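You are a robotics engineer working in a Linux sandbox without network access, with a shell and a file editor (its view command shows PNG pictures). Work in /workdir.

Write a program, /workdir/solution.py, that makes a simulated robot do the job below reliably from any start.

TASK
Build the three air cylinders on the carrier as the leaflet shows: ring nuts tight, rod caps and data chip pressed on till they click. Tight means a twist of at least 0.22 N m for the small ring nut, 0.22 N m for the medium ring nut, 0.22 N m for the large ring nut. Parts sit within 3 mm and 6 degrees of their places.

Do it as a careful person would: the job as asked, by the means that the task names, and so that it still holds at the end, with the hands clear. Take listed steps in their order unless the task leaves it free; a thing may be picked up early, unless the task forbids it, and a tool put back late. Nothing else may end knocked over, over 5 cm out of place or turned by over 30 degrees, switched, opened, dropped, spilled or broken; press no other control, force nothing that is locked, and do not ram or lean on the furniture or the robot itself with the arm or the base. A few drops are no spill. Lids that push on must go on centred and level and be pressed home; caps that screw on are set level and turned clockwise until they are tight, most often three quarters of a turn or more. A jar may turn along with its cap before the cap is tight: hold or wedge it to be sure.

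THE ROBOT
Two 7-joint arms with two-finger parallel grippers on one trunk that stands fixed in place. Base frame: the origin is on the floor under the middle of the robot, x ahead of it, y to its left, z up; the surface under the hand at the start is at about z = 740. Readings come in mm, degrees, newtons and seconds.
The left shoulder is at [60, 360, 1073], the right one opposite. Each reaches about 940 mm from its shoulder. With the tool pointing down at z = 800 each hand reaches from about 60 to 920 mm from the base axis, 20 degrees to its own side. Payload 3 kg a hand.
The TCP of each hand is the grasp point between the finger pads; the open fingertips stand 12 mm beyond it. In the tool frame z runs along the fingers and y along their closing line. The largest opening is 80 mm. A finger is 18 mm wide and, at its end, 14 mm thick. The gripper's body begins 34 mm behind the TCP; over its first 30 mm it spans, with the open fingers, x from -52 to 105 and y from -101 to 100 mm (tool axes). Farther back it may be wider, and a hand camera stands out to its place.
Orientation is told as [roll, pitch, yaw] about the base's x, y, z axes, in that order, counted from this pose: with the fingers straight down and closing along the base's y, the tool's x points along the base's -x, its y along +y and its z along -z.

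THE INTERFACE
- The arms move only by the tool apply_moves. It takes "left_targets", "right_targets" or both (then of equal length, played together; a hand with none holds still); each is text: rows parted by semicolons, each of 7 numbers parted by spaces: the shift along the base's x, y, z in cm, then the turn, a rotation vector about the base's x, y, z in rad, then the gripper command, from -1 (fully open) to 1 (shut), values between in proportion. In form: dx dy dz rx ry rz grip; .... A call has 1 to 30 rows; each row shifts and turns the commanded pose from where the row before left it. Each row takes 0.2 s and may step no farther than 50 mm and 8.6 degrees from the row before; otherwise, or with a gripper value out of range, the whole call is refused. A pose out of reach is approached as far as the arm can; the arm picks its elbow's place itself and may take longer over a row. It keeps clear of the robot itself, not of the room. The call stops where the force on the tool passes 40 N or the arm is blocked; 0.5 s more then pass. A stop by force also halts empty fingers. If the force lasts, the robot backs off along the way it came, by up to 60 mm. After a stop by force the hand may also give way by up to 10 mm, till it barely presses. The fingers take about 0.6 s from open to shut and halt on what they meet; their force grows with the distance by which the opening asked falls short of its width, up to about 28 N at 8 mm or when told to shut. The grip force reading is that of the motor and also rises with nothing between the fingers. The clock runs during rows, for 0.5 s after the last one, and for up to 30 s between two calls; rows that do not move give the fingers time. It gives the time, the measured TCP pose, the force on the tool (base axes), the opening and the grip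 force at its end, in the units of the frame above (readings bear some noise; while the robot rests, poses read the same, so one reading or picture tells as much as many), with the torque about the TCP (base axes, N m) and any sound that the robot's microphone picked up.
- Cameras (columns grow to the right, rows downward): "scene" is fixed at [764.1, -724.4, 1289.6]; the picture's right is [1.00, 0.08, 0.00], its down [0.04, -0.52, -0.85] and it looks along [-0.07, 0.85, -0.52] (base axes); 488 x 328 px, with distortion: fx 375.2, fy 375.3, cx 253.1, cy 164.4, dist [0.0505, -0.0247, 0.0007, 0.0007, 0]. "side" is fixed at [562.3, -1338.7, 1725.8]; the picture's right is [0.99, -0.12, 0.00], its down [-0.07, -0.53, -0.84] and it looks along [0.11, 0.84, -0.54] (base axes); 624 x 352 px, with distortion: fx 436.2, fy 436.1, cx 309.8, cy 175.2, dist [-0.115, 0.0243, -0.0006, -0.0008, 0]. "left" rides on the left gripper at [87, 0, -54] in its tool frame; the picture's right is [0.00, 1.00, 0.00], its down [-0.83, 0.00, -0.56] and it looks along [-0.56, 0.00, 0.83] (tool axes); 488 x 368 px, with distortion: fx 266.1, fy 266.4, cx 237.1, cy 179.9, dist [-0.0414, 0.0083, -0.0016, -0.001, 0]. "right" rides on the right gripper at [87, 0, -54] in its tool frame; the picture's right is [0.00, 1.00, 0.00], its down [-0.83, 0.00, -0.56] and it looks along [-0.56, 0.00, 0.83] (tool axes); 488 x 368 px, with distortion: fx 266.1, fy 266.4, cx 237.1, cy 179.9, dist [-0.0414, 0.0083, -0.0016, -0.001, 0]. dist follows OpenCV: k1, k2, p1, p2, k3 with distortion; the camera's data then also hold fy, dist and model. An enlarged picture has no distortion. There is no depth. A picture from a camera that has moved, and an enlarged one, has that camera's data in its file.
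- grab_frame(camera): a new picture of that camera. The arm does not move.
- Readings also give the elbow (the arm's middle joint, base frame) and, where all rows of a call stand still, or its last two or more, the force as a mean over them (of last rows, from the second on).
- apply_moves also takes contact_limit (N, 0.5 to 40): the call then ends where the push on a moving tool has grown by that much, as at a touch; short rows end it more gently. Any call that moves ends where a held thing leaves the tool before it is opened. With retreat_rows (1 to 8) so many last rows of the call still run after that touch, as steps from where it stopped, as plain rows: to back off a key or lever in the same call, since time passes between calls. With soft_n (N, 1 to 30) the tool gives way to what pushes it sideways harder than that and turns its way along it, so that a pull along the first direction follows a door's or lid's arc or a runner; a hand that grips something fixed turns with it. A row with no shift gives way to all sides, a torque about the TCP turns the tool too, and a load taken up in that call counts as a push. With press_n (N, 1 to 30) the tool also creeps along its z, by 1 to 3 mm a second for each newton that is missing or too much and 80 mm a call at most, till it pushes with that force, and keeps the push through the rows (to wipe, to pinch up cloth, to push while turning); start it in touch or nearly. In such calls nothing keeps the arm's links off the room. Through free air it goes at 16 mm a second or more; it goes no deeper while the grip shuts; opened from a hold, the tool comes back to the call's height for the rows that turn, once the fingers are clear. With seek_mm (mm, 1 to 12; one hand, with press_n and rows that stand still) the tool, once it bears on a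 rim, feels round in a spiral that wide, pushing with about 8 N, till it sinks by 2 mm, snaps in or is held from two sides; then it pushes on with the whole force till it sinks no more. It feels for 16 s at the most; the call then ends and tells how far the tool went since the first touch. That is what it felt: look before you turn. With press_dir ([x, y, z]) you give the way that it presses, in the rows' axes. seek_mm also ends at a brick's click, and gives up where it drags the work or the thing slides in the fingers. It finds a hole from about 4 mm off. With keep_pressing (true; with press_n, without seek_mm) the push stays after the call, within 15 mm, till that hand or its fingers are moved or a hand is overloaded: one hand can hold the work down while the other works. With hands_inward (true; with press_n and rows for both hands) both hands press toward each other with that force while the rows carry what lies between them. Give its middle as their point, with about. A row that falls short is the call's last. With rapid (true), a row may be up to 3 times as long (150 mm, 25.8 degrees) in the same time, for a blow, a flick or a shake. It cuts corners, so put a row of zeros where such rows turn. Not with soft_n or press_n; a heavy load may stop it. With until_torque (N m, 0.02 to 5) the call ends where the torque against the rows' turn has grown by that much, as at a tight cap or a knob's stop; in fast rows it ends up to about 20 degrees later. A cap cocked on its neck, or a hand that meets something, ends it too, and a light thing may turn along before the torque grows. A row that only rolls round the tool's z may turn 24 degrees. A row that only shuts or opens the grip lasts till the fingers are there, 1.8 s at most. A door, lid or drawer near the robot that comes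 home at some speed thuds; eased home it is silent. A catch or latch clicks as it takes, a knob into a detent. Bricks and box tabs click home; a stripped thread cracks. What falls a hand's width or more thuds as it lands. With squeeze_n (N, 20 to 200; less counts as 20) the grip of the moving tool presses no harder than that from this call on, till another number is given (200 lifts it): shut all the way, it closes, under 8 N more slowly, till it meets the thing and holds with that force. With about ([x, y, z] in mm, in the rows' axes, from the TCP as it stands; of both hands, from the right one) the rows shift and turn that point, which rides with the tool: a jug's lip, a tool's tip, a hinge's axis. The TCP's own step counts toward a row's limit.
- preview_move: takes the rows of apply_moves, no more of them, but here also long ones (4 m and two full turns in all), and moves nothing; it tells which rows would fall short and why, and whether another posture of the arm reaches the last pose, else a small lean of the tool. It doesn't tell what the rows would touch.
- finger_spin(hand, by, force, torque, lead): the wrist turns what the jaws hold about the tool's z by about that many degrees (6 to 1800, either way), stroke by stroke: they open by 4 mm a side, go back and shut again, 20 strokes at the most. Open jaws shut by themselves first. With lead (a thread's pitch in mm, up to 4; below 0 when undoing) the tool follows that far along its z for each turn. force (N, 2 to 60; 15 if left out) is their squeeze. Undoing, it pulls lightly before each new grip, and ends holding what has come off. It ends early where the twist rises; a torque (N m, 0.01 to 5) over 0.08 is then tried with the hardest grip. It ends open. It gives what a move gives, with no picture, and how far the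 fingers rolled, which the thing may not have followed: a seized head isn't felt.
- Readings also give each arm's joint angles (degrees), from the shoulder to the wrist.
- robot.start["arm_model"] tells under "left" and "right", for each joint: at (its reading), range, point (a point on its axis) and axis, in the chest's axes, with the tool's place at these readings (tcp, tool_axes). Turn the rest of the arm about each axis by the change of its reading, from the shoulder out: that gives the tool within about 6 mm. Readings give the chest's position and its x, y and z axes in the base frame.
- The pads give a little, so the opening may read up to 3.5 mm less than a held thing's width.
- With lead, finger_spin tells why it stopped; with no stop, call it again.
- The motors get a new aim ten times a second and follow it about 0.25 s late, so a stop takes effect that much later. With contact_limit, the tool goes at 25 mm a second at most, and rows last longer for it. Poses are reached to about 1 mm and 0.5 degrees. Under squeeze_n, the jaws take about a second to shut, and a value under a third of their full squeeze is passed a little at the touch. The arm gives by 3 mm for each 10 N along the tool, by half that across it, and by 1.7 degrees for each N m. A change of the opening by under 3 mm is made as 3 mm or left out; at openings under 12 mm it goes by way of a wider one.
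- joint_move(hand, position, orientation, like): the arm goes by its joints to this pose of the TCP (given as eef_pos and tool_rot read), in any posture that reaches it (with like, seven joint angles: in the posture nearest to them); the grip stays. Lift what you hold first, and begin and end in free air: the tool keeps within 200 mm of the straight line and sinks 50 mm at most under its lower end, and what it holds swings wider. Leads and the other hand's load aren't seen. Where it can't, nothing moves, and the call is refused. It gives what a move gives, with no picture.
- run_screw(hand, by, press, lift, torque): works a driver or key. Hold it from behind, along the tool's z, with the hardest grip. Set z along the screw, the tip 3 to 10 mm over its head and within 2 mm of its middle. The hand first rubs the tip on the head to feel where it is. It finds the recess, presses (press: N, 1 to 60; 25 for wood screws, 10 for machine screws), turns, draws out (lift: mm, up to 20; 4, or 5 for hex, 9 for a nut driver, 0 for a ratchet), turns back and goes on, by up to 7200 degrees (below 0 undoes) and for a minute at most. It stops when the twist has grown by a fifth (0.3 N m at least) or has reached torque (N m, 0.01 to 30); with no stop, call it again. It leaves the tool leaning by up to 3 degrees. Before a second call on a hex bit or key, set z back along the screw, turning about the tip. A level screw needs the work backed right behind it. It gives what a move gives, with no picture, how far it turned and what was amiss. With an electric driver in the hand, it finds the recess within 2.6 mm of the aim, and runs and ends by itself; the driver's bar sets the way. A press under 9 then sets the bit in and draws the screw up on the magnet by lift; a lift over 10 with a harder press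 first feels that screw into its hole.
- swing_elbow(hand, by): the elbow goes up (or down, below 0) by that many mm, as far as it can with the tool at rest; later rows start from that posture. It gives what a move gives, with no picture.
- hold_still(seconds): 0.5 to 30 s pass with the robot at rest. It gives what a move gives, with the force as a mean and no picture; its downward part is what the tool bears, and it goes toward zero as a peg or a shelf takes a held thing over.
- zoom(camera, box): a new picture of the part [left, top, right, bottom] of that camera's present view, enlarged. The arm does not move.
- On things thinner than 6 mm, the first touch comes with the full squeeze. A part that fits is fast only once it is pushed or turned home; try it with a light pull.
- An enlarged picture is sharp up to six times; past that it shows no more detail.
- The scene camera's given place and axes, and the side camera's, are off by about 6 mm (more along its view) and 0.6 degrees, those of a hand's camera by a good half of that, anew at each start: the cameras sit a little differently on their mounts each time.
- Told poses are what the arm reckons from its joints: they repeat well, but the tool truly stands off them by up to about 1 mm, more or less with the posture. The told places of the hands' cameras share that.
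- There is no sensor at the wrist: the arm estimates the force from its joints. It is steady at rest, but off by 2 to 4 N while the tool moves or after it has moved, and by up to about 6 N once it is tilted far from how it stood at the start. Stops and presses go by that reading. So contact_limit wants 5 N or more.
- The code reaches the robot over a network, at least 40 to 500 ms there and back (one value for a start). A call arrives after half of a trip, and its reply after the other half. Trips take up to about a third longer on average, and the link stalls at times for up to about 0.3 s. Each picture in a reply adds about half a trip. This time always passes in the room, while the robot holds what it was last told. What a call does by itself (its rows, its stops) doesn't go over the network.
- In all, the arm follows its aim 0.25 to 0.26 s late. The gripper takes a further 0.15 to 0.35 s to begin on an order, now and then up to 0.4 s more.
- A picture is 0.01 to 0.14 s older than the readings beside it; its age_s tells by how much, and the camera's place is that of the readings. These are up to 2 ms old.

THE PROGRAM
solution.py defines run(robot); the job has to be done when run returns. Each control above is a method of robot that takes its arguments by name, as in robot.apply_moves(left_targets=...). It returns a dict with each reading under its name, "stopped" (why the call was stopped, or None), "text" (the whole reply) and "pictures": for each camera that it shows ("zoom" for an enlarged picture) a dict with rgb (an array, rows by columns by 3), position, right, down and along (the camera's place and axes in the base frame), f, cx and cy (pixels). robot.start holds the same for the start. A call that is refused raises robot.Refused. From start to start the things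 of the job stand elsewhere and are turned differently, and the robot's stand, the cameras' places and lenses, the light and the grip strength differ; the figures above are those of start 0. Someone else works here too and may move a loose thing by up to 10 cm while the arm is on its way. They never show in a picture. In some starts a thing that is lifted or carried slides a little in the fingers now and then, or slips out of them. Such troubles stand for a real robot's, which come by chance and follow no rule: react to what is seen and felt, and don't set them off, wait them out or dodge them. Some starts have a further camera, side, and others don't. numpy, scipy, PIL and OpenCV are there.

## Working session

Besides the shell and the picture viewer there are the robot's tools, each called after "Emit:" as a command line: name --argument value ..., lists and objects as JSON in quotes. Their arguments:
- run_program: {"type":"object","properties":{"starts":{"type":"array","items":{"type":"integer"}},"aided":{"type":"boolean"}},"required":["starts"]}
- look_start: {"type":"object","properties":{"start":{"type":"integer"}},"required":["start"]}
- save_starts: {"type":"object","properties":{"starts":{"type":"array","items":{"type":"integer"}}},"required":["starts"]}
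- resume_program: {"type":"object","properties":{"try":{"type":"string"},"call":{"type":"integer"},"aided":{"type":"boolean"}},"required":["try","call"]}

Start 0 reads:
time_s: 0.0
left_eef_pos: [625.0, 311.9, 1041.4]
left_tool_rot: [0.0, 0.0, 0.0]
left_wrist_force: [0.0, 0.0, 0.0]
left_moment: [0.0, 0.0, 0.0]
left_grip_width: 80.0
left_finger_force: 0.1
left_joint angles: [5.6, 4.9, -0.7, 116.9, 0.1, 58.2, 4.8]
left_elbow: [169.1, 350.0, 1381.0]
right_eef_pos: [500.6, -166.1, 1074.2]
right_tool_rot: [0.0, 0.0, 0.0]
right_wrist_force: [0.0, 0.0, 0.0]
right_moment: [0.0, 0.0, 0.0]
right_grip_width: 80.0
right_finger_force: 0.0
right_joint angles: [17.5, -11.4, 6.0, 130.9, 1.4, 60.4, 22.7]
right_elbow: [74.8, -345.9, 1399.0]
chest position: [0.1, -0.2, 1073.0]
chest axes: [[1.0, 0.0, 0.0], [0.0, 1.0, 0.0], [0.0, 0.0, 1.0]]
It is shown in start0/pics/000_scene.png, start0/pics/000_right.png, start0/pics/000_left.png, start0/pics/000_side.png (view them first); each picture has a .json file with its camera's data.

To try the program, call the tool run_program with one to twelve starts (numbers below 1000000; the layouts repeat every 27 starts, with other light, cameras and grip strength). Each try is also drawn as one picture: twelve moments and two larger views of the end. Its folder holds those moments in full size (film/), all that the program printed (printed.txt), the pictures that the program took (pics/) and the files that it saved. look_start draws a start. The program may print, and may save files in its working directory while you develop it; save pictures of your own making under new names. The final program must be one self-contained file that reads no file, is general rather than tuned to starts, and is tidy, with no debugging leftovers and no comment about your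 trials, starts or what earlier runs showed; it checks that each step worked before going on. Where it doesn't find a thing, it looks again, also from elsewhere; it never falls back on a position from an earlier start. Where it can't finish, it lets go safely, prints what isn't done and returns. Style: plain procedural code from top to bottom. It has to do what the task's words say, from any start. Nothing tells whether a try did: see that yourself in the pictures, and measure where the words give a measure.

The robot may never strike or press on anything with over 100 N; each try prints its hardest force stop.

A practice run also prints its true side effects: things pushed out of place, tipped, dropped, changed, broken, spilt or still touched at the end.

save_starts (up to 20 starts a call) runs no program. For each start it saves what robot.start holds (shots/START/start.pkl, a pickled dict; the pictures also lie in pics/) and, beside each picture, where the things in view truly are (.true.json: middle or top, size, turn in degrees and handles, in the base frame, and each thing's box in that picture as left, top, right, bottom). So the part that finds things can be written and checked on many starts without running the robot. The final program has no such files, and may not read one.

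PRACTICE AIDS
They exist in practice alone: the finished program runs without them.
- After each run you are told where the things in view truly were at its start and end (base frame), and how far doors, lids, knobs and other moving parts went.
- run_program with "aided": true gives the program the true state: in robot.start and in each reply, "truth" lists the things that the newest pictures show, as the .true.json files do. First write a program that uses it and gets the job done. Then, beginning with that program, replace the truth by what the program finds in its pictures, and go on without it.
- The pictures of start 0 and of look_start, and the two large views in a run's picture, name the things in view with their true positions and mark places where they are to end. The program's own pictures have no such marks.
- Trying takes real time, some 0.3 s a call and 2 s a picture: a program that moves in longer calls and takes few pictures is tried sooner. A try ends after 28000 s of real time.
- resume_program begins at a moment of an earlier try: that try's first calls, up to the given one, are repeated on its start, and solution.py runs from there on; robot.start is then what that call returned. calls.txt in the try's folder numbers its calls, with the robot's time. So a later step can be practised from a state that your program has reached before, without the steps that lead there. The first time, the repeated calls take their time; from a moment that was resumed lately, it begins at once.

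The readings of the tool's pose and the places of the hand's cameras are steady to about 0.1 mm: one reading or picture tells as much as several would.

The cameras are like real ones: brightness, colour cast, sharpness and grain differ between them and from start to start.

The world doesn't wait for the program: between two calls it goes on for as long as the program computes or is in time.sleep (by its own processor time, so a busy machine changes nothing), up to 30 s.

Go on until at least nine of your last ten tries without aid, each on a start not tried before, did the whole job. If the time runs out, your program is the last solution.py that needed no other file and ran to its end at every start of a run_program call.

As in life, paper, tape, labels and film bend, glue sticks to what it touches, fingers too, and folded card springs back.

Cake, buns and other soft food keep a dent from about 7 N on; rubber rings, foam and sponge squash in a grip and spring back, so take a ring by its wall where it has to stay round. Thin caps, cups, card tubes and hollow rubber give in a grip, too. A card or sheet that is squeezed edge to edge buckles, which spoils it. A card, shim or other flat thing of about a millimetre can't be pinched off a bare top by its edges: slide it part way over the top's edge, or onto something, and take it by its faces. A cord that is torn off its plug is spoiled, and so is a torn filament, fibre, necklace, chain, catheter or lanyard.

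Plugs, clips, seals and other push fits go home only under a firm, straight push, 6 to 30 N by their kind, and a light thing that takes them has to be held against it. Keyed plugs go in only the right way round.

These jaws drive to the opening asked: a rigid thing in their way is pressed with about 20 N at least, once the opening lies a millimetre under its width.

```bash
cd /workdir; ls -laR . | head -60; nproc; free -g; python3 -c "import cv2, scipy, numpy; print(cv2.__version__, scipy.__version__, numpy.__version__)"
```

```text
.:
total 16
drwxr-xr-x  4 agent agent 4096 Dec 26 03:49 .
drwxr-xr-x 22 root  root  4096 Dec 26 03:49 ..
drwxr-xr-x  2 agent agent 4096 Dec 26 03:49 pics
drwxr-xr-x  3 agent agent 4096 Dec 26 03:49 start0

./pics:
total 8
drwxr-xr-x 2 agent agent 4096 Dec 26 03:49 .
drwxr-xr-x 4 agent agent 4096 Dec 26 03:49 ..

./start0:
total 12
drwxr-xr-x 3 agent agent 4096 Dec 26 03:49 .
drwxr-xr-x 4 agent agent 4096 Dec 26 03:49 ..
drwxr-xr-x 2 agent agent 4096 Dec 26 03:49 pics

./start0/pics:
total 1080
drwxr-xr-x 2 agent agent   4096 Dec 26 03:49 .
drwxr-xr-x 3 agent agent   4096 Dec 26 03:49 ..
-rw-r--r-- 1 agent agent    274 Jan  1  1970 000_left.json
-rw-r--r-- 1 agent agent 233507 Jan  1  1970 000_left.png
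-rw-r--r-- 1 agent agent    275 Jan  1  1970 000_right.json
-rw-r--r-- 1 agent agent 273153 Jan  1  1970 000_right.png
-rw-r--r-- 1 agent agent    273 Jan  1  1970 000_scene.json
-rw-r--r-- 1 agent agent 245188 Jan  1  1970 000_scene.png
-rw-r--r-- 1 agent agent    276 Jan  1  1970 000_side.json
-rw-r--r-- 1 agent agent 321169 Jan  1  1970 000_side.png
2
               total        used        free      shared  buff/cache   available
Mem:               3           0           3           0           0           3
Swap:              0           0           0
4.12.0 1.16.1 2.3.5
```

View /workdir/start0/pics/000_scene.png

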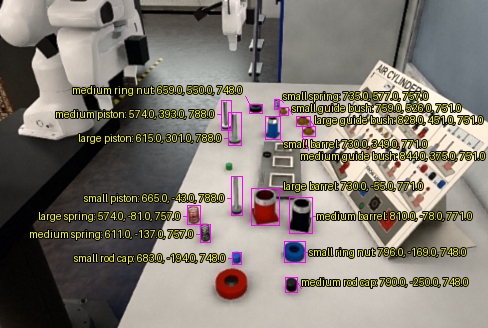

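View /workdir/start0/pics/000_right.png

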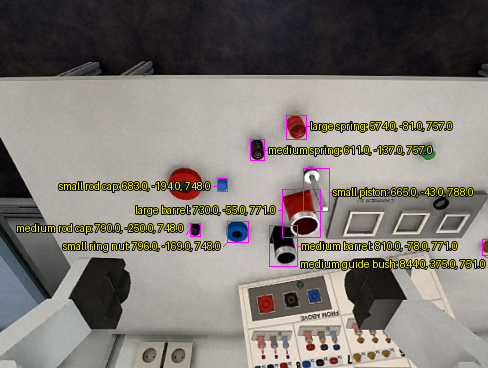

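View /workdir/start0/pics/000_left.png

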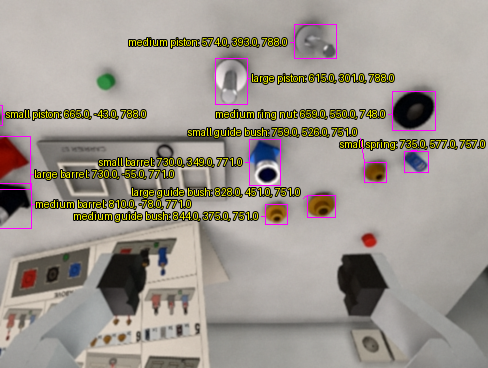

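View /workdir/start0/pics/000_side.png

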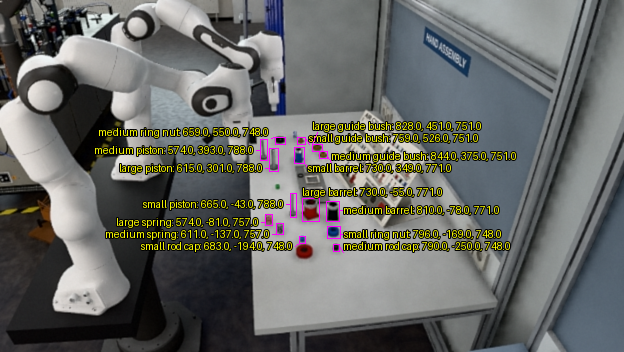

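Emit:
save_starts --starts '[0,1,2,3,4,5,6,7,8,9,10,11,12,13,14,15,16,17,18,19]'

```text
shots/0: start.pkl, pics/000_scene.true.json, pics/000_right.true.json, pics/000_left.true.json, pics/000_side.true.json
shots/1: start.pkl, pics/000_scene.true.json, pics/000_right.true.json, pics/000_left.true.json, pics/000_side.true.json
shots/2: start.pkl, pics/000_scene.true.json, pics/000_right.true.json, pics/000_left.true.json, pics/000_side.true.json
shots/3: start.pkl, pics/000_scene.true.json, pics/000_right.true.json, pics/000_left.true.json, pics/000_side.true.json
shots/4: start.pkl, pics/000_scene.true.json, pics/000_right.true.json, pics/000_left.true.json, pics/000_side.true.json
shots/5: start.pkl, pics/000_scene.true.json, pics/000_right.true.json, pics/000_left.true.json, pics/000_side.true.json
shots/6: start.pkl, pics/000_scene.true.json, pics/000_right.true.json, pics/000_left.true.json, pics/000_side.true.json
shots/7: start.pkl, pics/000_scene.true.json, pics/000_right.true.json, pics/000_left.true.json, pics/000_side.true.json
shots/8: start.pkl, pics/000_scene.true.json, pics/000_right.true.json, pics/000_left.true.json, pics/000_side.true.json
shots/9: start.pkl, pics/000_scene.true.json, pics/000_right.true.json, pics/000_left.true.json, pics/000_side.true.json
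shots/10: start.pkl, pics/000_scene.true.json, pics/000_right.true.json, pics/000_left.true.json, pics/000_side.true.json
shots/11: start.pkl, pics/000_scene.true.json, pics/000_right.true.json, pics/000_left.true.json, pics/000_side.true.json
shots/12: start.pkl, pics/000_scene.true.json, pics/000_right.true.json, pics/000_left.true.json, pics/000_side.true.json
shots/13: start.pkl, pics/000_scene.true.json, pics/000_right.true.json, pics/000_left.true.json, pics/000_side.true.json
shots/14: start.pkl, pics/000_scene.true.json, pics/000_right.true.json, pics/000_left.true.json, pics/000_side.true.json
shots/15: start.pkl, pics/000_scene.true.json, pics/000_right.true.json, pics/000_left.true.json, pics/000_side.true.json
shots/16: start.pkl, pics/000_scene.true.json, pics/000_right.true.json, pics/000_left.true.json, pics/000_side.true.json
shots/17: start.pkl, pics/000_scene.true.json, pics/000_right.true.json, pics/000_left.true.json, pics/000_side.true.json
shots/18: start.pkl, pics/000_scene.true.json, pics/000_right.true.json, pics/000_left.true.json, pics/000_side.true.json
shots/19: start.pkl, pics/000_scene.true.json, pics/000_right.true.json, pics/000_left.true.json, pics/000_side.true.json
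```

```bash
cd /workdir; cat start0/pics/*.json; ls shots shots/0 shots/0/pics
```

```text
{"position": [537.5, 311.4, 1095.9], "right": [-0.0001, 1.0, -0.0005], "down": [0.8279, 0.0003, 0.5609], "along": [0.5609, -0.0003, -0.8279], "f": 266.1, "cx": 237.1, "cy": 179.9, "fy": 266.4, "dist": [-0.0414, 0.0083, -0.0016, -0.001, 0], "model": "radial", "age_s": 0.027}{"position": [413.9, -165.7, 1127.1], "right": [-0.0004, 1.0, -0.0004], "down": [0.8281, 0.0006, 0.5607], "along": [0.5607, -0.0002, -0.8281], "f": 266.1, "cx": 237.1, "cy": 179.9, "fy": 266.4, "dist": [-0.0414, 0.0083, -0.0016, -0.001, 0], "model": "radial", "age_s": 0.021}{"position": [764.1, -724.4, 1289.6], "right": [0.9964, 0.0844, 0.0], "down": [0.0441, -0.5202, -0.8529], "along": [-0.072, 0.8499, -0.5221], "f": 375.2, "cx": 253.1, "cy": 164.4, "fy": 375.3, "dist": [0.0505, -0.0247, 0.0007, 0.0007, 0], "model": "radial", "age_s": 0.026}{"position": [562.3, -1338.7, 1725.8], "right": [0.9922, -0.1246, 0.0], "down": [-0.0667, -0.5312, -0.8446], "along": [0.1053, 0.838, -0.5354], "f": 436.2, "cx": 309.8, "cy": 175.2, "fy": 436.1, "dist": [-0.115, 0.0243, -0.0006, -0.0008, 0], "model": "radial", "age_s": 0.029}shots:
0
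1
10
11
12
13
14
15
16
17
18
19
2
3
4
5
6
7
8
9

shots/0:
pics
start.pkl

shots/0/pics:
000_left.json
000_left.png
000_left.true.json
000_right.json
000_right.png
000_right.true.json
000_scene.json
000_scene.png
000_scene.true.json
000_side.json
000_side.png
000_side.true.json
```

```bash
cd /workdir; python3 -c "
import pickle, json, numpy as np
s=pickle.load(open('shots/0/start.pkl','rb'))
for k,v in s.items():
    if k=='pictures':
        for c,p in v.items(): print(c,{a:(b if a!='rgb' else b.shape) for a,b in p.items()})
    else: print(k,':',v)
"; cat shots/0/pics/000_side.true.json; echo; cat shots/0/pics/000_left.true.json
```

```text
stopped : None
text : time_s: 0.0
left_eef_pos: [625.0, 311.9, 1041.4]
left_tool_rot: [0.0, 0.0, 0.0]
left_wrist_force: [0.0, 0.0, 0.0]
left_moment: [0.0, 0.0, 0.0]
left_grip_width: 80.0
left_finger_force: 0.1
left_joint angles: [5.6, 4.9, -0.7, 116.9, 0.1, 58.2, 4.8]
left_elbow: [169.1, 350.0, 1381.0]
right_eef_pos: [500.6, -166.1, 1074.2]
right_tool_rot: [0.0, 0.0, 0.0]
right_wrist_force: [0.0, 0.0, 0.0]
right_moment: [0.0, 0.0, 0.0]
right_grip_width: 80.0
right_finger_force: 0.0
right_joint angles: [17.5, -11.4, 6.0, 130.9, 1.4, 60.4, 22.7]
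right_elbow: [74.8, -345.9, 1399.0]
chest position: [0.1, -0.2, 1073.0]
chest axes: [[1.0, 0.0, 0.0], [0.0, 1.0, 0.0], [0.0, 0.0, 1.0]]
time_s : 0.0
left_eef_pos : [625.0, 311.9, 1041.4]
left_tool_rot : [0.0, 0.0, 0.0]
left_wrist_force : [0.0, 0.0, 0.0]
left_moment : [0.0, 0.0, 0.0]
left_grip_width : 80.0
left_finger_force : 0.1
left_joint angles : [5.6, 4.9, -0.7, 116.9, 0.1, 58.2, 4.8]
left_elbow : [169.1, 350.0, 1381.0]
right_eef_pos : [500.6, -166.1, 1074.2]
right_tool_rot : [0.0, 0.0, 0.0]
right_wrist_force : [0.0, 0.0, 0.0]
right_moment : [0.0, 0.0, 0.0]
right_grip_width : 80.0
right_finger_force : 0.0
right_joint angles : [17.5, -11.4, 6.0, 130.9, 1.4, 60.4, 22.7]
right_elbow : [74.8, -345.9, 1399.0]
chest position : [0.1, -0.2, 1073.0]
chest axes : [[1.0, 0.0, 0.0], [0.0, 1.0, 0.0], [0.0, 0.0, 1.0]]
scene {'position': array([ 764.1, -724.4, 1289.6]), 'right': array([0.9964, 0.0844, 0.    ]), 'down': array([ 0.0441, -0.5202, -0.8529]), 'along': array([-0.072 ,  0.8499, -0.5221]), 'f': 375.2, 'cx': 253.1, 'cy': 164.4, 'fy': 375.3, 'dist': array([ 0.0505, -0.0247,  0.0007,  0.0007,  0.    ]), 'model': 'radial', 'age_s': 0.026, 'rgb': (328, 488, 3)}
right {'position': array([ 413.9, -165.7, 1127.1]), 'right': array([-4.e-04,  1.e+00, -4.e-04]), 'down': array([8.281e-01, 6.000e-04, 5.607e-01]), 'along': array([ 5.607e-01, -2.000e-04, -8.281e-01]), 'f': 266.1, 'cx': 237.1, 'cy': 179.9, 'fy': 266.4, 'dist': array([-0.0414,  0.0083, -0.0016, -0.001 ,  0.    ]), 'model': 'radial', 'age_s': 0.021, 'rgb': (368, 488, 3)}
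left {'position': array([ 537.5,  311.4, 1095.9]), 'right': array([-1.e-04,  1.e+00, -5.e-04]), 'down': array([8.279e-01, 3.000e-04, 5.609e-01]), 'along': array([ 5.609e-01, -3.000e-04, -8.279e-01]), 'f': 266.1, 'cx': 237.1, 'cy': 179.9, 'fy': 266.4, 'dist': array([-0.0414,  0.0083, -0.0016, -0.001 ,  0.    ]), 'model': 'radial', 'age_s': 0.027, 'rgb': (368, 488, 3)}
side {'position': array([  562.3, -1338.7,  1725.8]), 'right': array([ 0.9922, -0.1246,  0.    ]), 'down': array([-0.0667, -0.5312, -0.8446]), 'along': array([ 0.1053,  0.838 , -0.5354]), 'f': 436.2, 'cx': 309.8, 'cy': 175.2, 'fy': 436.1, 'dist': array([-0.115 ,  0.0243, -0.0006, -0.0008,  0.    ]), 'model': 'radial', 'age_s': 0.029, 'rgb': (352, 624, 3)}
arm_model : {'left': {'at': [5.57, 4.9, -0.71, 116.9, 0.06, 58.2, 4.84], 'range': [[-164.0, 164.0], [-99.0, 99.0], [-164.0, 164.0], [6.0, 174.0], [-164.0, 164.0], [-33.0, 179.0], [-209.0, 119.0]], 'point': [[60.0, 360.0, 0.0], [60.0, 360.0, 0.0], [86.9, 357.4, 314.8], [168.8, 350.4, 307.8], [537.3, 319.2, 175.6], [537.3, 319.2, 175.6], [625.0, 311.8, 68.6]], 'axis': [[0.0, 0.0, -1.0], [0.0971, 0.9953, 0.0], [-0.0851, 0.0083, -0.9963], [0.0848, 0.9964, 0.0011], [-0.8469, 0.0716, 0.527], [0.0843, 0.9964, 0.0002], [-0.0001, -0.0002, 1.0]], 'slides': [False, False, False, False, False, False, False], 'tcp': [625.0, 311.8, -31.4], 'tool_axes': [[-1.0, -0.0001, -0.0001], [-0.0001, 1.0, 0.0002], [0.0001, 0.0002, -1.0]]}, 'right': {'at': [17.52, -11.4, 5.98, 130.94, 1.36, 60.42, 22.68], 'range': [[-164.0, 164.0], [-99.0, 99.0], [-164.0, 164.0], [6.0, 174.0], [-164.0, 164.0], [-33.0, 179.0], [-209.0, 119.0]], 'point': [[60.0, -360.0, 0.0], [60.0, -360.0, 0.0], [0.4, -378.8, 309.8], [74.5, -346.4, 326.0], [419.4, -199.9, 208.1], [419.4, -199.9, 208.1], [500.5, -166.0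, 101.1]], 'axis': [[0.0, 0.0, 1.0], [-0.301, 0.9536, 0.0], [-0.1885, -0.0595, 0.9803], [-0.3968, 0.9177, -0.0206], [0.8022, 0.3358, -0.4938], [-0.3861, 0.9225, 0.0], [-0.0001, 0.0, -1.0]], 'slides': [False, False, False, False, False, False, False], 'tcp': [500.5, -166.0, 1.1], 'tool_axes': [[-1.0, -0.0006, 0.0001], [-0.0006, 1.0, 0.0], [-0.0001, 0.0, -1.0]]}}
{"time_s": 0.0, "things": [{"name": "small barrel", "centre": [730.0, 349.0, 771.0], "size": [35.0, 35.0, 62.0], "yaw": -114.0, "tilt": 0, "foot_top_z": [740.0, 802.0], "box": [294, 147, 304, 163]}, {"name": "small piston", "centre": [665.0, -43.0, 788.0], "size": [24.0, 24.0, 96.0], "yaw": -95.0, "tilt": 0, "foot_top_z": [740.0, 836.0], "box": [290, 193, 296, 217]}, {"name": "small spring", "centre": [735.0, 577.0, 757.0], "size": [19.0, 19.0, 34.0], "yaw": -88.0, "tilt": 0, "foot_top_z": [740.0, 773.0]}, {"name": "small guide bush", "centre": [759.0, 526.0, 751.0], "size": [32.0, 32.0, 22.0], "yaw": -73.0, "tilt": 0, "foot_top_z": [740.0, 762.0], "box": [297, 137, 305, 144]}, {"name": "medium barrel", "centre": [810.0, -78.0, 771.0], "size": [42.0, 42.0, 62.0], "yaw": -101.0, "tilt": 0, "foot_top_z": [740.0, 802.0], "box": [326, 201, 339, 221]}, {"name": "medium piston", "centre": [574.0, 393.0, 788.0], "size": [31.0, 31.0, 96.0], "yaw": -87.0, "tilt": 0, "foot_top_z": [740.0, 836.0], "box": [260, 139, 267, 160]}, {"name": "medium spring", "centre": [611.0, -137.0, 757.0], "size": [21.0, 21.0, 34.0], "yaw": -117.0, "tilt": 0, "foot_top_z": [740.0, 773.0], "box": [276, 223, 283, 234]}, {"name": "medium guide bush", "centre": [844.0, 375.0, 751.0], "size": [39.0, 39.0, 22.0], "yaw": -64.0, "tilt": 0, "foot_top_z": [740.0, 762.0], "box": [319, 151, 327, 158]}, {"name": "large barrel", "centre": [730.0, -55.0, 771.0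], "size": [50.0, 50.0, 62.0], "yaw": -71.0, "tilt": 0, "foot_top_z": [740.0, 802.0], "box": [302, 198, 319, 221]}, {"name": "large piston", "centre": [615.0, 301.0, 788.0], "size": [39.0, 39.0, 96.0], "yaw": -109.0, "tilt": 0, "foot_top_z": [740.0, 836.0], "box": [269, 148, 278, 171]}, {"name": "large spring", "centre": [574.0, -81.0, 757.0], "size": [25.0, 25.0, 34.0], "yaw": -110.0, "tilt": 0, "foot_top_z": [740.0, 773.0], "box": [265, 214, 272, 225]}, {"name": "large guide bush", "centre": [828.0, 451.0, 751.0], "size": [47.0, 47.0, 22.0], "yaw": -91.0, "tilt": 0, "foot_top_z": [740.0, 762.0], "box": [312, 144, 322, 151]}, {"name": "small ring nut", "centre": [796.0, -169.0, 748.0], "size": [42.0, 42.0, 16.0], "yaw": -102.0, "tilt": 0, "foot_top_z": [740.0, 756.0], "box": [327, 226, 340, 238]}, {"name": "small rod cap", "centre": [683.0, -194.0, 748.0], "size": [18.0, 18.0, 17.0], "yaw": -94.0, "tilt": 0, "foot_top_z": [740.0, 757.0], "box": [299, 236, 305, 243]}, {"name": "medium ring nut", "centre": [659.0, 550.0, 748.0], "size": [49.0, 49.0, 16.0], "yaw": -84.0, "tilt": 0, "foot_top_z": [740.0, 756.0], "box": [275, 137, 285, 144]}, {"name": "medium rod cap", "centre": [790.0, -250.0, 748.0], "size": [20.0, 20.0, 17.0], "yaw": -113.0, "tilt": 0, "foot_top_z": [740.0, 757.0], "box": [333, 244, 339, 251]}]}
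{"time_s": 0.0, "things": [{"name": "small barrel", "centre": [730.0, 349.0, 771.0], "size": [35.0, 35.0, 62.0], "yaw": -114.0, "tilt": 0, "foot_top_z": [740.0, 802.0], "box": [249, 139, 280, 185]}, {"name": "small piston", "centre": [665.0, -43.0, 788.0], "size": [24.0, 24.0, 96.0], "yaw": -95.0, "tilt": 0, "foot_top_z": [740.0, 836.0], "box": [-22, 105, 2, 125]}, {"name": "small spring", "centre": [735.0, 577.0, 757.0], "size": [19.0, 19.0, 34.0], "yaw": -88.0, "tilt": 0, "foot_top_z": [740.0, 773.0], "box": [404, 151, 428, 172]}, {"name": "small guide bush", "centre": [759.0, 526.0, 751.0], "size": [32.0, 32.0, 22.0], "yaw": -73.0, "tilt": 0, "foot_top_z": [740.0, 762.0], "box": [364, 162, 386, 182]}, {"name": "medium barrel", "centre": [810.0, -78.0, 771.0], "size": [42.0, 42.0, 62.0], "yaw": -101.0, "tilt": 0, "foot_top_z": [740.0, 802.0], "box": [-22, 183, 31, 228]}, {"name": "medium piston", "centre": [574.0, 393.0, 788.0], "size": [31.0, 31.0, 96.0], "yaw": -87.0, "tilt": 0, "foot_top_z": [740.0, 836.0], "box": [294, 24, 336, 58]}, {"name": "medium spring", "centre": [611.0, -137.0, 757.0], "size": [21.0, 21.0, 34.0], "yaw": -117.0, "tilt": 0, "foot_top_z": [740.0, 773.0]}, {"name": "medium guide bush", "centre": [844.0, 375.0, 751.0], "size": [39.0, 39.0, 22.0], "yaw": -64.0, "tilt": 0, "foot_top_z": [740.0, 762.0], "box": [265, 204, 287, 224]}, {"name": "large barrel", "centre": [730.0, -55.0, 771.0], "size": [50.0, 50.0, 62.0], "yaw": -71.0, "tilt": 0, "foot_top_z": [740.0, 802.0], "box": [-22, 136, 30, 189]}, {"name": "large piston", "centre": [615.0, 301.0, 788.0], "size": [39.0, 39.0, 96.0], "yaw": -109.0, "tilt": 0, "foot_top_z": [740.0, 836.0], "box": [215, 58, 247, 104]}, {"name": "large spring", "centre": [574.0, -81.0, 757.0], "size": [25.0, 25.0, 34.0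], "yaw": -110.0, "tilt": 0, "foot_top_z": [740.0, 773.0]}, {"name": "large guide bush", "centre": [828.0, 451.0, 751.0], "size": [47.0, 47.0, 22.0], "yaw": -91.0, "tilt": 0, "foot_top_z": [740.0, 762.0], "box": [307, 195, 335, 217]}, {"name": "small ring nut", "centre": [796.0, -169.0, 748.0], "size": [42.0, 42.0, 16.0], "yaw": -102.0, "tilt": 0, "foot_top_z": [740.0, 756.0]}, {"name": "small rod cap", "centre": [683.0, -194.0, 748.0], "size": [18.0, 18.0, 17.0], "yaw": -94.0, "tilt": 0, "foot_top_z": [740.0, 757.0]}, {"name": "medium ring nut", "centre": [659.0, 550.0, 748.0], "size": [49.0, 49.0, 16.0], "yaw": -84.0, "tilt": 0, "foot_top_z": [740.0, 756.0], "box": [392, 91, 435, 130]}, {"name": "medium rod cap", "centre": [790.0, -250.0, 748.0], "size": [20.0, 20.0, 17.0], "yaw": -113.0, "tilt": 0, "foot_top_z": [740.0, 757.0]}]}
```

Emit:
save_starts --starts '[20,21,22,23,24,25,26,27,28]'

```text
shots/20: start.pkl, pics/000_scene.true.json, pics/000_right.true.json, pics/000_left.true.json, pics/000_side.true.json
shots/21: start.pkl, pics/000_scene.true.json, pics/000_right.true.json, pics/000_left.true.json, pics/000_side.true.json
shots/22: start.pkl, pics/000_scene.true.json, pics/000_right.true.json, pics/000_left.true.json, pics/000_side.true.json
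shots/23: start.pkl, pics/000_scene.true.json, pics/000_right.true.json, pics/000_left.true.json, pics/000_side.true.json
shots/24: start.pkl, pics/000_scene.true.json, pics/000_right.true.json, pics/000_left.true.json, pics/000_side.true.json
shots/25: start.pkl, pics/000_scene.true.json, pics/000_right.true.json, pics/000_left.true.json, pics/000_side.true.json
shots/26: start.pkl, pics/000_scene.true.json, pics/000_right.true.json, pics/000_left.true.json, pics/000_side.true.json
shots/27: start.pkl, pics/000_scene.true.json, pics/000_right.true.json, pics/000_left.true.json, pics/000_side.true.json
shots/28: start.pkl, pics/000_scene.true.json, pics/000_right.true.json, pics/000_left.true.json, pics/000_side.true.json
```

```bash
cd /workdir; mkdir -p tmp; cat > mont.py <<'E'
import sys, cv2, numpy as np
def mont(files, out, cols=3, scale=1.0, labels=None):
    ims=[cv2.imread(f) if isinstance(f,str) else f for f in files]
    ims=[cv2.resize(i,None,fx=scale,fy=scale,interpolation=cv2.INTER_AREA if scale<1 else cv2.INTER_CUBIC) for i in ims]
    h=max(i.shape[0] for i in ims); w=max(i.shape[1] for i in ims)
    rows=(len(ims)+cols-1)//cols
    M=np.zeros((rows*h,cols*w,3),np.uint8)
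    for k,i in enumerate(ims):
        r,c=divmod(k,cols); M[r*h:r*h+i.shape[0],c*w:c*w+i.shape[1]]=i
        t=labels[k] if labels else (files[k][-28:] if isinstance(files[k],str) else str(k))
        cv2.putText(M,t,(c*w+3,r*h+12),cv2.FONT_HERSHEY_SIMPLEX,0.4,(0,255,255),1)
    cv2.imwrite(out,M)
if __name__=='__main__':
    mont(sys.argv[4:],sys.argv[1],int(sys.argv[2]),float(sys.argv[3]))
E
python3 mont.py tmp/m.png 3 1 $(for i in 0 1 2 3 4 5 6 7 8 9 10 11; do echo shots/$i/pics/000_scene.png; done)
python3 -c "
import json,glob,pickle
for i in range(29):
    s=pickle.load(open(f'shots/{i}/start.pkl','rb'))
    names=set()
    for f in glob.glob(f'shots/{i}/pics/*.true.json'):
        for t in json.load(open(f))['things']: names.add(t['name'])
    print(i,len(names),list(s['pictures']),s['left_eef_pos'],s['right_eef_pos'],s['left_tool_rot'],s['right_tool_rot'],s['chest position'], s['pictures']['scene']['position'], s['pictures']['left']['rgb'].shape, s['pictures']['left']['f'])
    if i<3: print(sorted(names))
"
```

```text
0 16 ['scene', 'right', 'left', 'side'] [625.0, 311.9, 1041.4] [500.6, -166.1, 1074.2] [0.0, 0.0, 0.0] [0.0, 0.0, 0.0] [0.1, -0.2, 1073.0] [ 764.1 -724.4 1289.6] (368, 488, 3) 266.1
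['large barrel', 'large guide bush', 'large piston', 'large spring', 'medium barrel', 'medium guide bush', 'medium piston', 'medium ring nut', 'medium rod cap', 'medium spring', 'small barrel', 'small guide bush', 'small piston', 'small ring nut', 'small rod cap', 'small spring']
1 16 ['scene', 'right', 'left', 'side'] [604.1, 255.7, 989.9] [592.1, -203.4, 1047.7] [0.0, 0.0, 0.0] [0.0, 0.0, 0.0] [-0.1, -0.1, 1072.9] [ -31.9 -898.  1206.6] (368, 488, 3) 266.1
['large barrel', 'large guide bush', 'large piston', 'large spring', 'medium barrel', 'medium guide bush', 'medium piston', 'medium ring nut', 'medium rod cap', 'medium spring', 'small barrel', 'small guide bush', 'small piston', 'small ring nut', 'small rod cap', 'small spring']
2 16 ['scene', 'right', 'left', 'side'] [651.3, 213.6, 1042.4] [567.3, -265.5, 1081.1] [0.0, 0.0, 0.0] [0.0, 0.0, 0.0] [-0.0, 0.0, 1072.8] [ 434.3  984.6 1196.6] (368, 488, 3) 266.1
['large barrel', 'large guide bush', 'large piston', 'large spring', 'medium barrel', 'medium guide bush', 'medium piston', 'medium ring nut', 'medium rod cap', 'medium spring', 'small barrel', 'small guide bush', 'small piston', 'small ring nut', 'small rod cap', 'small spring']
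3 16 ['scene', 'right', 'left', 'side'] [583.4, 272.7, 1025.9] [574.8, -275.0, 1062.7] [0.0, 0.0, 0.0] [0.0, 0.0, 0.0] [-0.1, 0.0, 1072.9] [ -27.  -761.6 1409.1] (368, 488, 3) 266.1
4 16 ['scene', 'right', 'left', 'side'] [543.9, 241.3, 987.5] [502.7, -230.3, 1059.7] [0.0, 0.0, 0.1] [0.0, 0.0, 0.0] [0.1, -0.0, 1073.1] [ 420.3 1014.  1156.5] (368, 488, 3) 266.1
5 16 ['scene', 'right', 'left', 'side'] [563.3, 305.6, 1061.5] [634.9, -222.1, 1003.7] [0.0, -0.1, -0.1] [0.0, 0.0, 0.0] [0.1, -0.1, 1072.9] [ 505.6 1009.6 1124.2] (368, 488, 3) 266.1
6 16 ['scene', 'right', 'left', 'side'] [562.6, 250.4, 1054.7] [543.5, -258.9, 1026.6] [0.0, 0.0, 0.1] [0.0, 0.0, 0.0] [0.1, 0.1, 1073.0] [ 165.1 -960.2 1195.5] (368, 488, 3) 266.1
7 16 ['scene', 'right', 'left', 'side'] [631.4, 202.3, 1085.2] [584.6, -314.3, 992.9] [0.0, 0.1, 0.0] [0.0, 0.0, 0.0] [-0.0, 0.1, 1073.0] [  69.8  795.7 1195.9] (368, 488, 3) 266.1
8 16 ['scene', 'right', 'left', 'side'] [502.5, 200.6, 1061.0] [503.5, -184.9, 1052.8] [0.0, 0.0, 0.0] [0.0, 0.0, 0.0] [-0.0, 0.1, 1072.9] [  19.1  676.3 1297.3] (368, 488, 3) 266.1
9 16 ['scene', 'right', 'left', 'side'] [502.1, 156.4, 1078.5] [567.3, -225.3, 1010.5] [0.0, 0.0, 0.0] [0.0, 0.0, 0.0] [0.1, 0.1, 1072.9] [ 254.5 1295.5 1252.4] (368, 488, 3) 266.1
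10 16 ['scene', 'right', 'left', 'side'] [562.8, 221.8, 1005.5] [500.5, -244.4, 986.1] [0.0, 0.0, 0.0] [0.0, 0.0, 0.0] [0.0, -0.0, 1073.1] [ 311.6  971.5 1120. ] (368, 488, 3) 266.1
11 16 ['scene', 'right', 'left', 'side'] [577.5, 228.7, 985.5] [590.0, -182.5, 1052.3] [0.0, 0.0, 0.0] [0.0, 0.0, 0.0] [-0.1, -0.0, 1073.0] [ 131.3  891.8 1186.9] (368, 488, 3) 266.1
12 16 ['scene', 'right', 'left', 'side'] [618.1, 279.4, 1057.5] [543.8, -165.6, 1027.7] [0.0, -0.1, 0.0] [0.0, 0.0, 0.0] [0.1, -0.2, 1072.9] [ 247.4 -591.9 1206.7] (368, 488, 3) 266.1
13 16 ['scene', 'right', 'left', 'side'] [542.7, 218.9, 1044.7] [622.5, -250.9, 1025.5] [0.0, 0.0, 0.0] [0.0, 0.0, 0.1] [0.1, -0.0, 1073.0] [ 314.1 -698.8 1102.9] (368, 488, 3) 266.1
14 16 ['scene', 'right', 'left', 'side'] [601.6, 328.9, 1047.6] [601.7, -219.6, 1057.7] [0.0, 0.0, 0.0] [0.0, 0.0, 0.0] [0.1, -0.0, 1073.0] [ 181.8 -620.  1107.3] (368, 488, 3) 266.1
15 16 ['scene', 'right', 'left', 'side'] [612.9, 268.4, 1080.2] [568.9, -229.5, 1023.6] [0.0, 0.1, 0.0] [0.0, 0.0, 0.0] [0.1, 0.1, 1073.1] [ 153.1  850.4 1188.5] (368, 488, 3) 266.1
16 16 ['scene', 'right', 'left', 'side'] [478.7, 244.4, 996.7] [600.2, -231.1, 1029.6] [0.0, 0.0, 0.0] [0.0, 0.0, 0.0] [-0.0, -0.1, 1073.0] [ 343.  -653.7 1100.6] (368, 488, 3) 266.1
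17 16 ['scene', 'right', 'left', 'side'] [546.6, 181.2, 1052.6] [617.0, -198.4, 984.4] [0.0, 0.0, 0.1] [0.0, 0.0, 0.0] [-0.1, -0.1, 1073.2] [ 373.4 -686.  1064. ] (368, 488, 3) 266.1
18 16 ['scene', 'right', 'left', 'side'] [518.1, 281.0, 1003.9] [610.9, -305.4, 1084.8] [0.0, 0.0, 0.0] [0.0, 0.0, 0.0] [-0.1, 0.1, 1072.9] [ 328.6 -712.  1151.9] (368, 488, 3) 266.1
19 16 ['scene', 'right', 'left', 'side'] [573.6, 309.2, 1017.1] [610.9, -241.8, 1058.7] [0.0, 0.1, 0.0] [0.0, 0.0, 0.0] [-0.0, -0.1, 1073.0] [  76.6  722.6 1243.4] (368, 488, 3) 266.1
20 16 ['scene', 'right', 'left', 'side'] [500.4, 153.2, 1011.8] [553.9, -238.3, 1073.4] [0.0, 0.0, 0.0] [0.0, 0.0, 0.1] [0.2, -0.1, 1073.1] [ 395.9 -674.8 1157.6] (368, 488, 3) 266.1
21 16 ['scene', 'right', 'left', 'side'] [545.4, 298.3, 993.3] [584.7, -205.5, 1078.1] [-0.1, -0.1, 0.1] [0.0, 0.0, 0.0] [-0.1, -0.0, 1073.1] [ 474.3 -688.9 1087.1] (368, 488, 3) 266.1
22 16 ['scene', 'right', 'left', 'side'] [494.3, 163.6, 1072.9] [568.9, -261.9, 1053.9] [0.0, 0.0, 0.0] [0.0, -0.1, 0.0] [0.1, 0.1, 1072.9] [  59.6  727.3 1278.7] (368, 488, 3) 266.1
23 16 ['scene', 'right', 'left', 'side'] [628.5, 269.9, 1084.5] [496.2, -198.9, 1018.5] [0.1, 0.1, -0.1] [0.0, 0.0, 0.0] [0.0, -0.1, 1072.7] [  48.1  707.5 1252.8] (368, 488, 3) 266.1
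24 16 ['scene', 'right', 'left', 'side'] [505.7, 226.7, 1060.6] [545.7, -186.2, 1079.3] [0.0, 0.0, 0.1] [0.0, 0.0, 0.0] [-0.1, 0.1, 1073.0] [ 446.3  993.6 1072.4] (368, 488, 3) 266.1
25 16 ['scene', 'right', 'left', 'side'] [590.1, 300.4, 1021.4] [478.0, -221.8, 1034.9] [0.0, 0.0, -0.1] [0.0, 0.0, 0.0] [-0.1, 0.1, 1073.0] [ 352.  1278.7 1281.6] (368, 488, 3) 266.1
26 16 ['scene', 'right', 'left', 'side'] [519.0, 179.5, 1065.2] [635.7, -217.5, 1025.1] [0.0, 0.0, 0.0] [0.0, 0.0, 0.0] [-0.0, 0.1, 1072.9] [ 169.7 -538.5 1296. ] (368, 488, 3) 266.1
27 16 ['scene', 'right', 'left', 'side'] [539.9, 235.1, 1017.1] [605.7, -237.0, 1012.2] [0.0, 0.0, 0.0] [0.0, 0.0, 0.0] [0.1, 0.1, 1073.0] [ 501.9 -761.5 1071. ] (368, 488, 3) 266.1
28 16 ['scene', 'right', 'left', 'side'] [614.2, 215.5, 1074.8] [583.6, -185.0, 1036.2] [0.0, 0.0, 0.0] [0.0, 0.0, 0.0] [-0.1, 0.0, 1073.1] [ 307.2  962.4 1113. ] (368, 488, 3) 266.1
```

View /workdir/tmp/m.png

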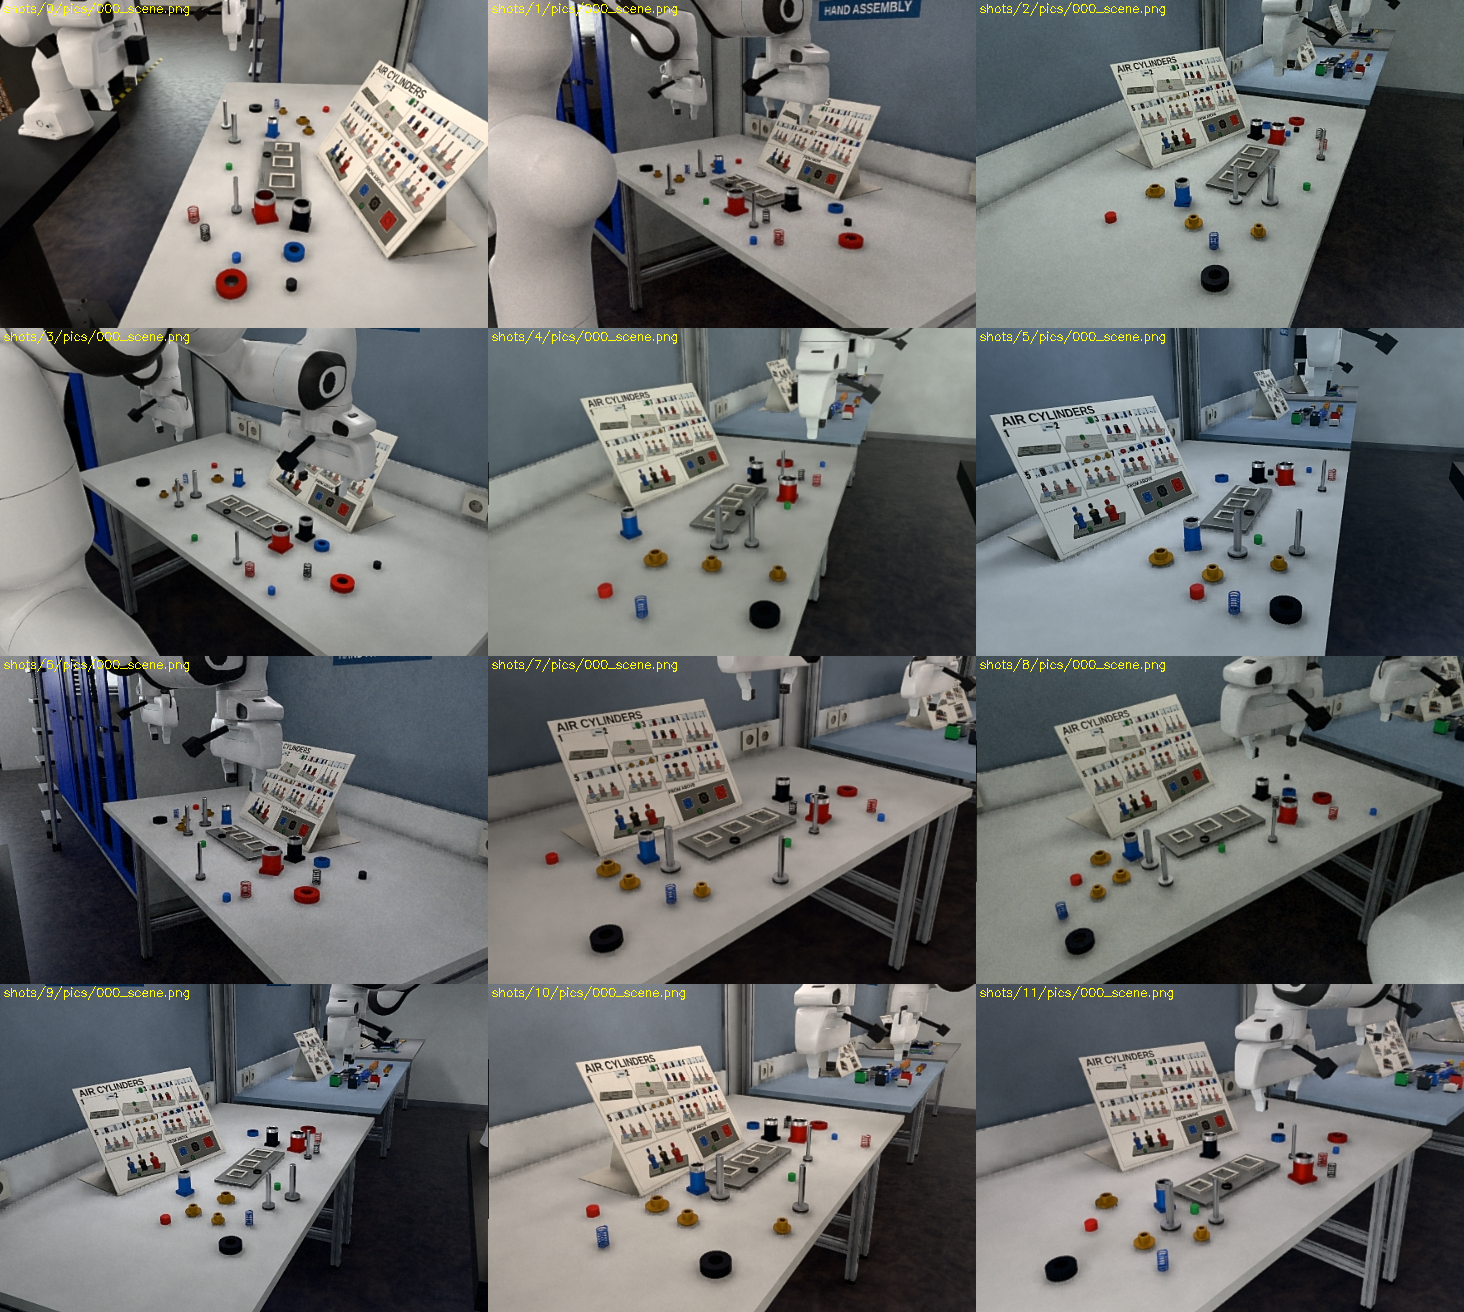

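```bash
cd /workdir; cat > solution.py <<'E'
import numpy as np, cv2
def run(robot):
    s=robot.start
    print(s.keys())
    print(s.get('truth'))
    def sv(r,n):
        p=r['pictures']['zoom']; print(n,{a:(b if a!='rgb' else b.shape) for a,b in p.items()}); print(r['text'])
        cv2.imwrite(n+'.png',p['rgb'][:,:,::-1])
    sv(robot.zoom(camera='scene',box=[50,30,270,230]),'z_all')
    sv(robot.zoom(camera='scene',box=[50,30,150,130]),'z_a')
    sv(robot.zoom(camera='scene',box=[140,30,240,130]),'z_b')
    sv(robot.zoom(camera='scene',box=[70,100,170,200]),'z_c')
    sv(robot.zoom(camera='scene',box=[160,90,260,190]),'z_d')
    sv(robot.zoom(camera='scene',box=[180,140,310,210]),'z_e')
    sv(robot.zoom(camera='scene',box=[100,160,230,250]),'z_f')
    sv(robot.zoom(camera='scene',box=[280,110,410,190]),'z_g')
    r=robot.grab_frame(camera='left'); print(r['text'], r.keys())
    r=robot.apply_moves(left_targets='0 0 1 0 0 0 -1'); print(r['text'], r.keys(), r['pictures'].keys()); print(r.get('truth'))
E
```

```text
(no output)
```

Emit:
run_program --starts '[7]' --aided true

```text
start 7: the program ran to its end; ended at 6 s after 10 calls; force stops 0; side effects: none; picture: runs/003_start7/film.png
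truly, at the start (base frame, mm): small barrel middle [803.0, 373.0, 771.0], turned -98.0 degrees; small piston middle [642.0, 23.0, 788.0], turned -58.0 degrees; small spring middle [642.0, 428.0, 757.0], turned -70.0 degrees; small guide bush middle [623.0, 374.0, 751.0], turned -84.0 degrees; medium barrel middle [838.0, -85.0, 771.0], turned -92.0 degrees; medium piston middle [554.0, 237.0, 788.0], turned -68.0 degrees; medium spring middle [753.0, -30.0, 757.0], turned -122.0 degrees; medium guide bush middle [738.0, 454.0, 751.0], turned -78.0 degrees; large barrel middle [685.0, -50.0, 771.0], turned -78.0 degrees; large piston middle [734.0, 364.0, 788.0], turned -122.0 degrees; large spring middle [620.0, -186.0, 757.0], turned -66.0 degrees; large guide bush middle [812.0, 458.0, 751.0], turned -116.0 degrees; small ring nut middle [772.0, -137.0, 748.0], turned -109.0 degrees; small rod cap middle [574.0, -156.0, 748.0], turned -104.0 degrees; medium ring nut middle [621.0, 563.0, 748.0], turned -52.0 degrees; medium rod cap middle [802.0, -218.0, 748.0], turned -103.0 degrees
truly, at the end (base frame, mm): small barrel middle [803.0, 373.0, 771.0], turned -98.0 degrees; small piston middle [642.0, 23.0, 788.0], turned -58.0 degrees; small spring middle [642.0, 428.0, 757.0], turned -70.0 degrees; small guide bush middle [623.0, 374.0, 751.0], turned -84.0 degrees; medium barrel middle [838.0, -85.0, 771.0], turned -92.0 degrees; medium piston middle [554.0, 237.0, 788.0], turned -68.0 degrees; medium spring middle [753.0, -30.0, 757.0], turned -122.0 degrees; medium guide bush middle [738.0, 454.0, 751.0], turned -78.0 degrees; large barrel middle [685.0, -50.0, 771.0], turned -78.0 degrees; large piston middle [734.0, 364.0, 788.0], turned -122.0 degrees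; large spring middle [620.0, -186.0, 757.0], turned -66.0 degrees; large guide bush middle [812.0, 458.0, 751.0], turned -116.0 degrees; small ring nut middle [772.0, -137.0, 748.0], turned -109.0 degrees; small rod cap middle [574.0, -156.0, 748.0], turned -104.0 degrees; medium ring nut middle [621.0, 563.0, 748.0], turned -52.0 degrees; medium rod cap middle [802.0, -218.0, 748.0], turned -103.0 degrees
ght_grip_width', 'right_finger_force', 'right_joint angles', 'right_elbow', "left joints allow a turn about the tool's z of", 'chest position', 'chest axes', 'truth', 'pictures']) dict_keys([])
[{'name': 'small barrel', 'centre': [803.0, 373.0, 771.0], 'size': [35.0, 35.0, 62.0], 'yaw': -98.0, 'tilt': 0, 'foot_top_z': [740.0, 802.0]}, {'name': 'small piston', 'centre': [642.0, 23.0, 788.0], 'size': [24.0, 24.0, 96.0], 'yaw': -58.0, 'tilt': 0, 'foot_top_z': [740.0, 836.0]}, {'name': 'small spring', 'centre': [642.0, 428.0, 757.0], 'size': [19.0, 19.0, 34.0], 'yaw': -70.0, 'tilt': 0, 'foot_top_z': [740.0, 773.0]}, {'name': 'small guide bush', 'centre': [623.0, 374.0, 751.0], 'size': [32.0, 32.0, 22.0], 'yaw': -84.0, 'tilt': 0, 'foot_top_z': [740.0, 762.0]}, {'name': 'medium barrel', 'centre': [838.0, -85.0, 771.0], 'size': [42.0, 42.0, 62.0], 'yaw': -92.0, 'tilt': 0, 'foot_top_z': [740.0, 802.0]}, {'name': 'medium piston', 'centre': [554.0, 237.0, 788.0], 'size': [31.0, 31.0, 96.0], 'yaw': -68.0, 'tilt': 0, 'foot_top_z': [740.0, 836.0]}, {'name': 'medium spring', 'centre': [753.0, -30.0, 757.0], 'size': [21.0, 21.0, 34.0], 'yaw': -122.0, 'tilt': 0, 'foot_top_z': [740.0, 773.0]}, {'name': 'medium guide bush', 'centre': [738.0, 454.0, 751.0], 'size': [39.0, 39.0, 22.0], 'yaw': -78.0, 'tilt': 0, 'foot_top_z': [740.0, 762.0]}, {'name': 'large barrel', 'centre': [685.0, -50.0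, 771.0], 'size': [50.0, 50.0, 62.0], 'yaw': -78.0, 'tilt': 0, 'foot_top_z': [740.0, 802.0]}, {'name': 'large piston', 'centre': [734.0, 364.0, 788.0], 'size': [39.0, 39.0, 96.0], 'yaw': -122.0, 'tilt': 0, 'foot_top_z': [740.0, 836.0]}, {'name': 'large spring', 'centre': [620.0, -186.0, 757.0], 'size': [25.0, 25.0, 34.0], 'yaw': -66.0, 'tilt': 0, 'foot_top_z': [740.0, 773.0]}, {'name': 'large guide bush', 'centre': [812.0, 458.0, 751.0], 'size': [47.0, 47.0, 22.0], 'yaw': -116.0, 'tilt': 0, 'foot_top_z': [740.0, 762.0]}, {'name': 'small ring nut', 'centre': [772.0, -137.0, 748.0], 'size': [42.0, 42.0, 16.0], 'yaw': -109.0, 'tilt': 0, 'foot_top_z': [740.0, 756.0]}, {'name': 'small rod cap', 'centre': [574.0, -156.0, 748.0], 'size': [18.0, 18.0, 17.0], 'yaw': -104.0, 'tilt': 0, 'foot_top_z': [740.0, 757.0]}, {'name': 'medium ring nut', 'centre': [621.0, 563.0, 748.0], 'size': [49.0, 49.0, 16.0], 'yaw': -52.0, 'tilt': 0, 'foot_top_z': [740.0, 756.0]}, {'name': 'medium rod cap', 'centre': [802.0, -218.0, 748.0], 'size': [20.0, 20.0, 17.0], 'yaw': -103.0, 'tilt': 0, 'foot_top_z': [740.0, 757.0]}]
```

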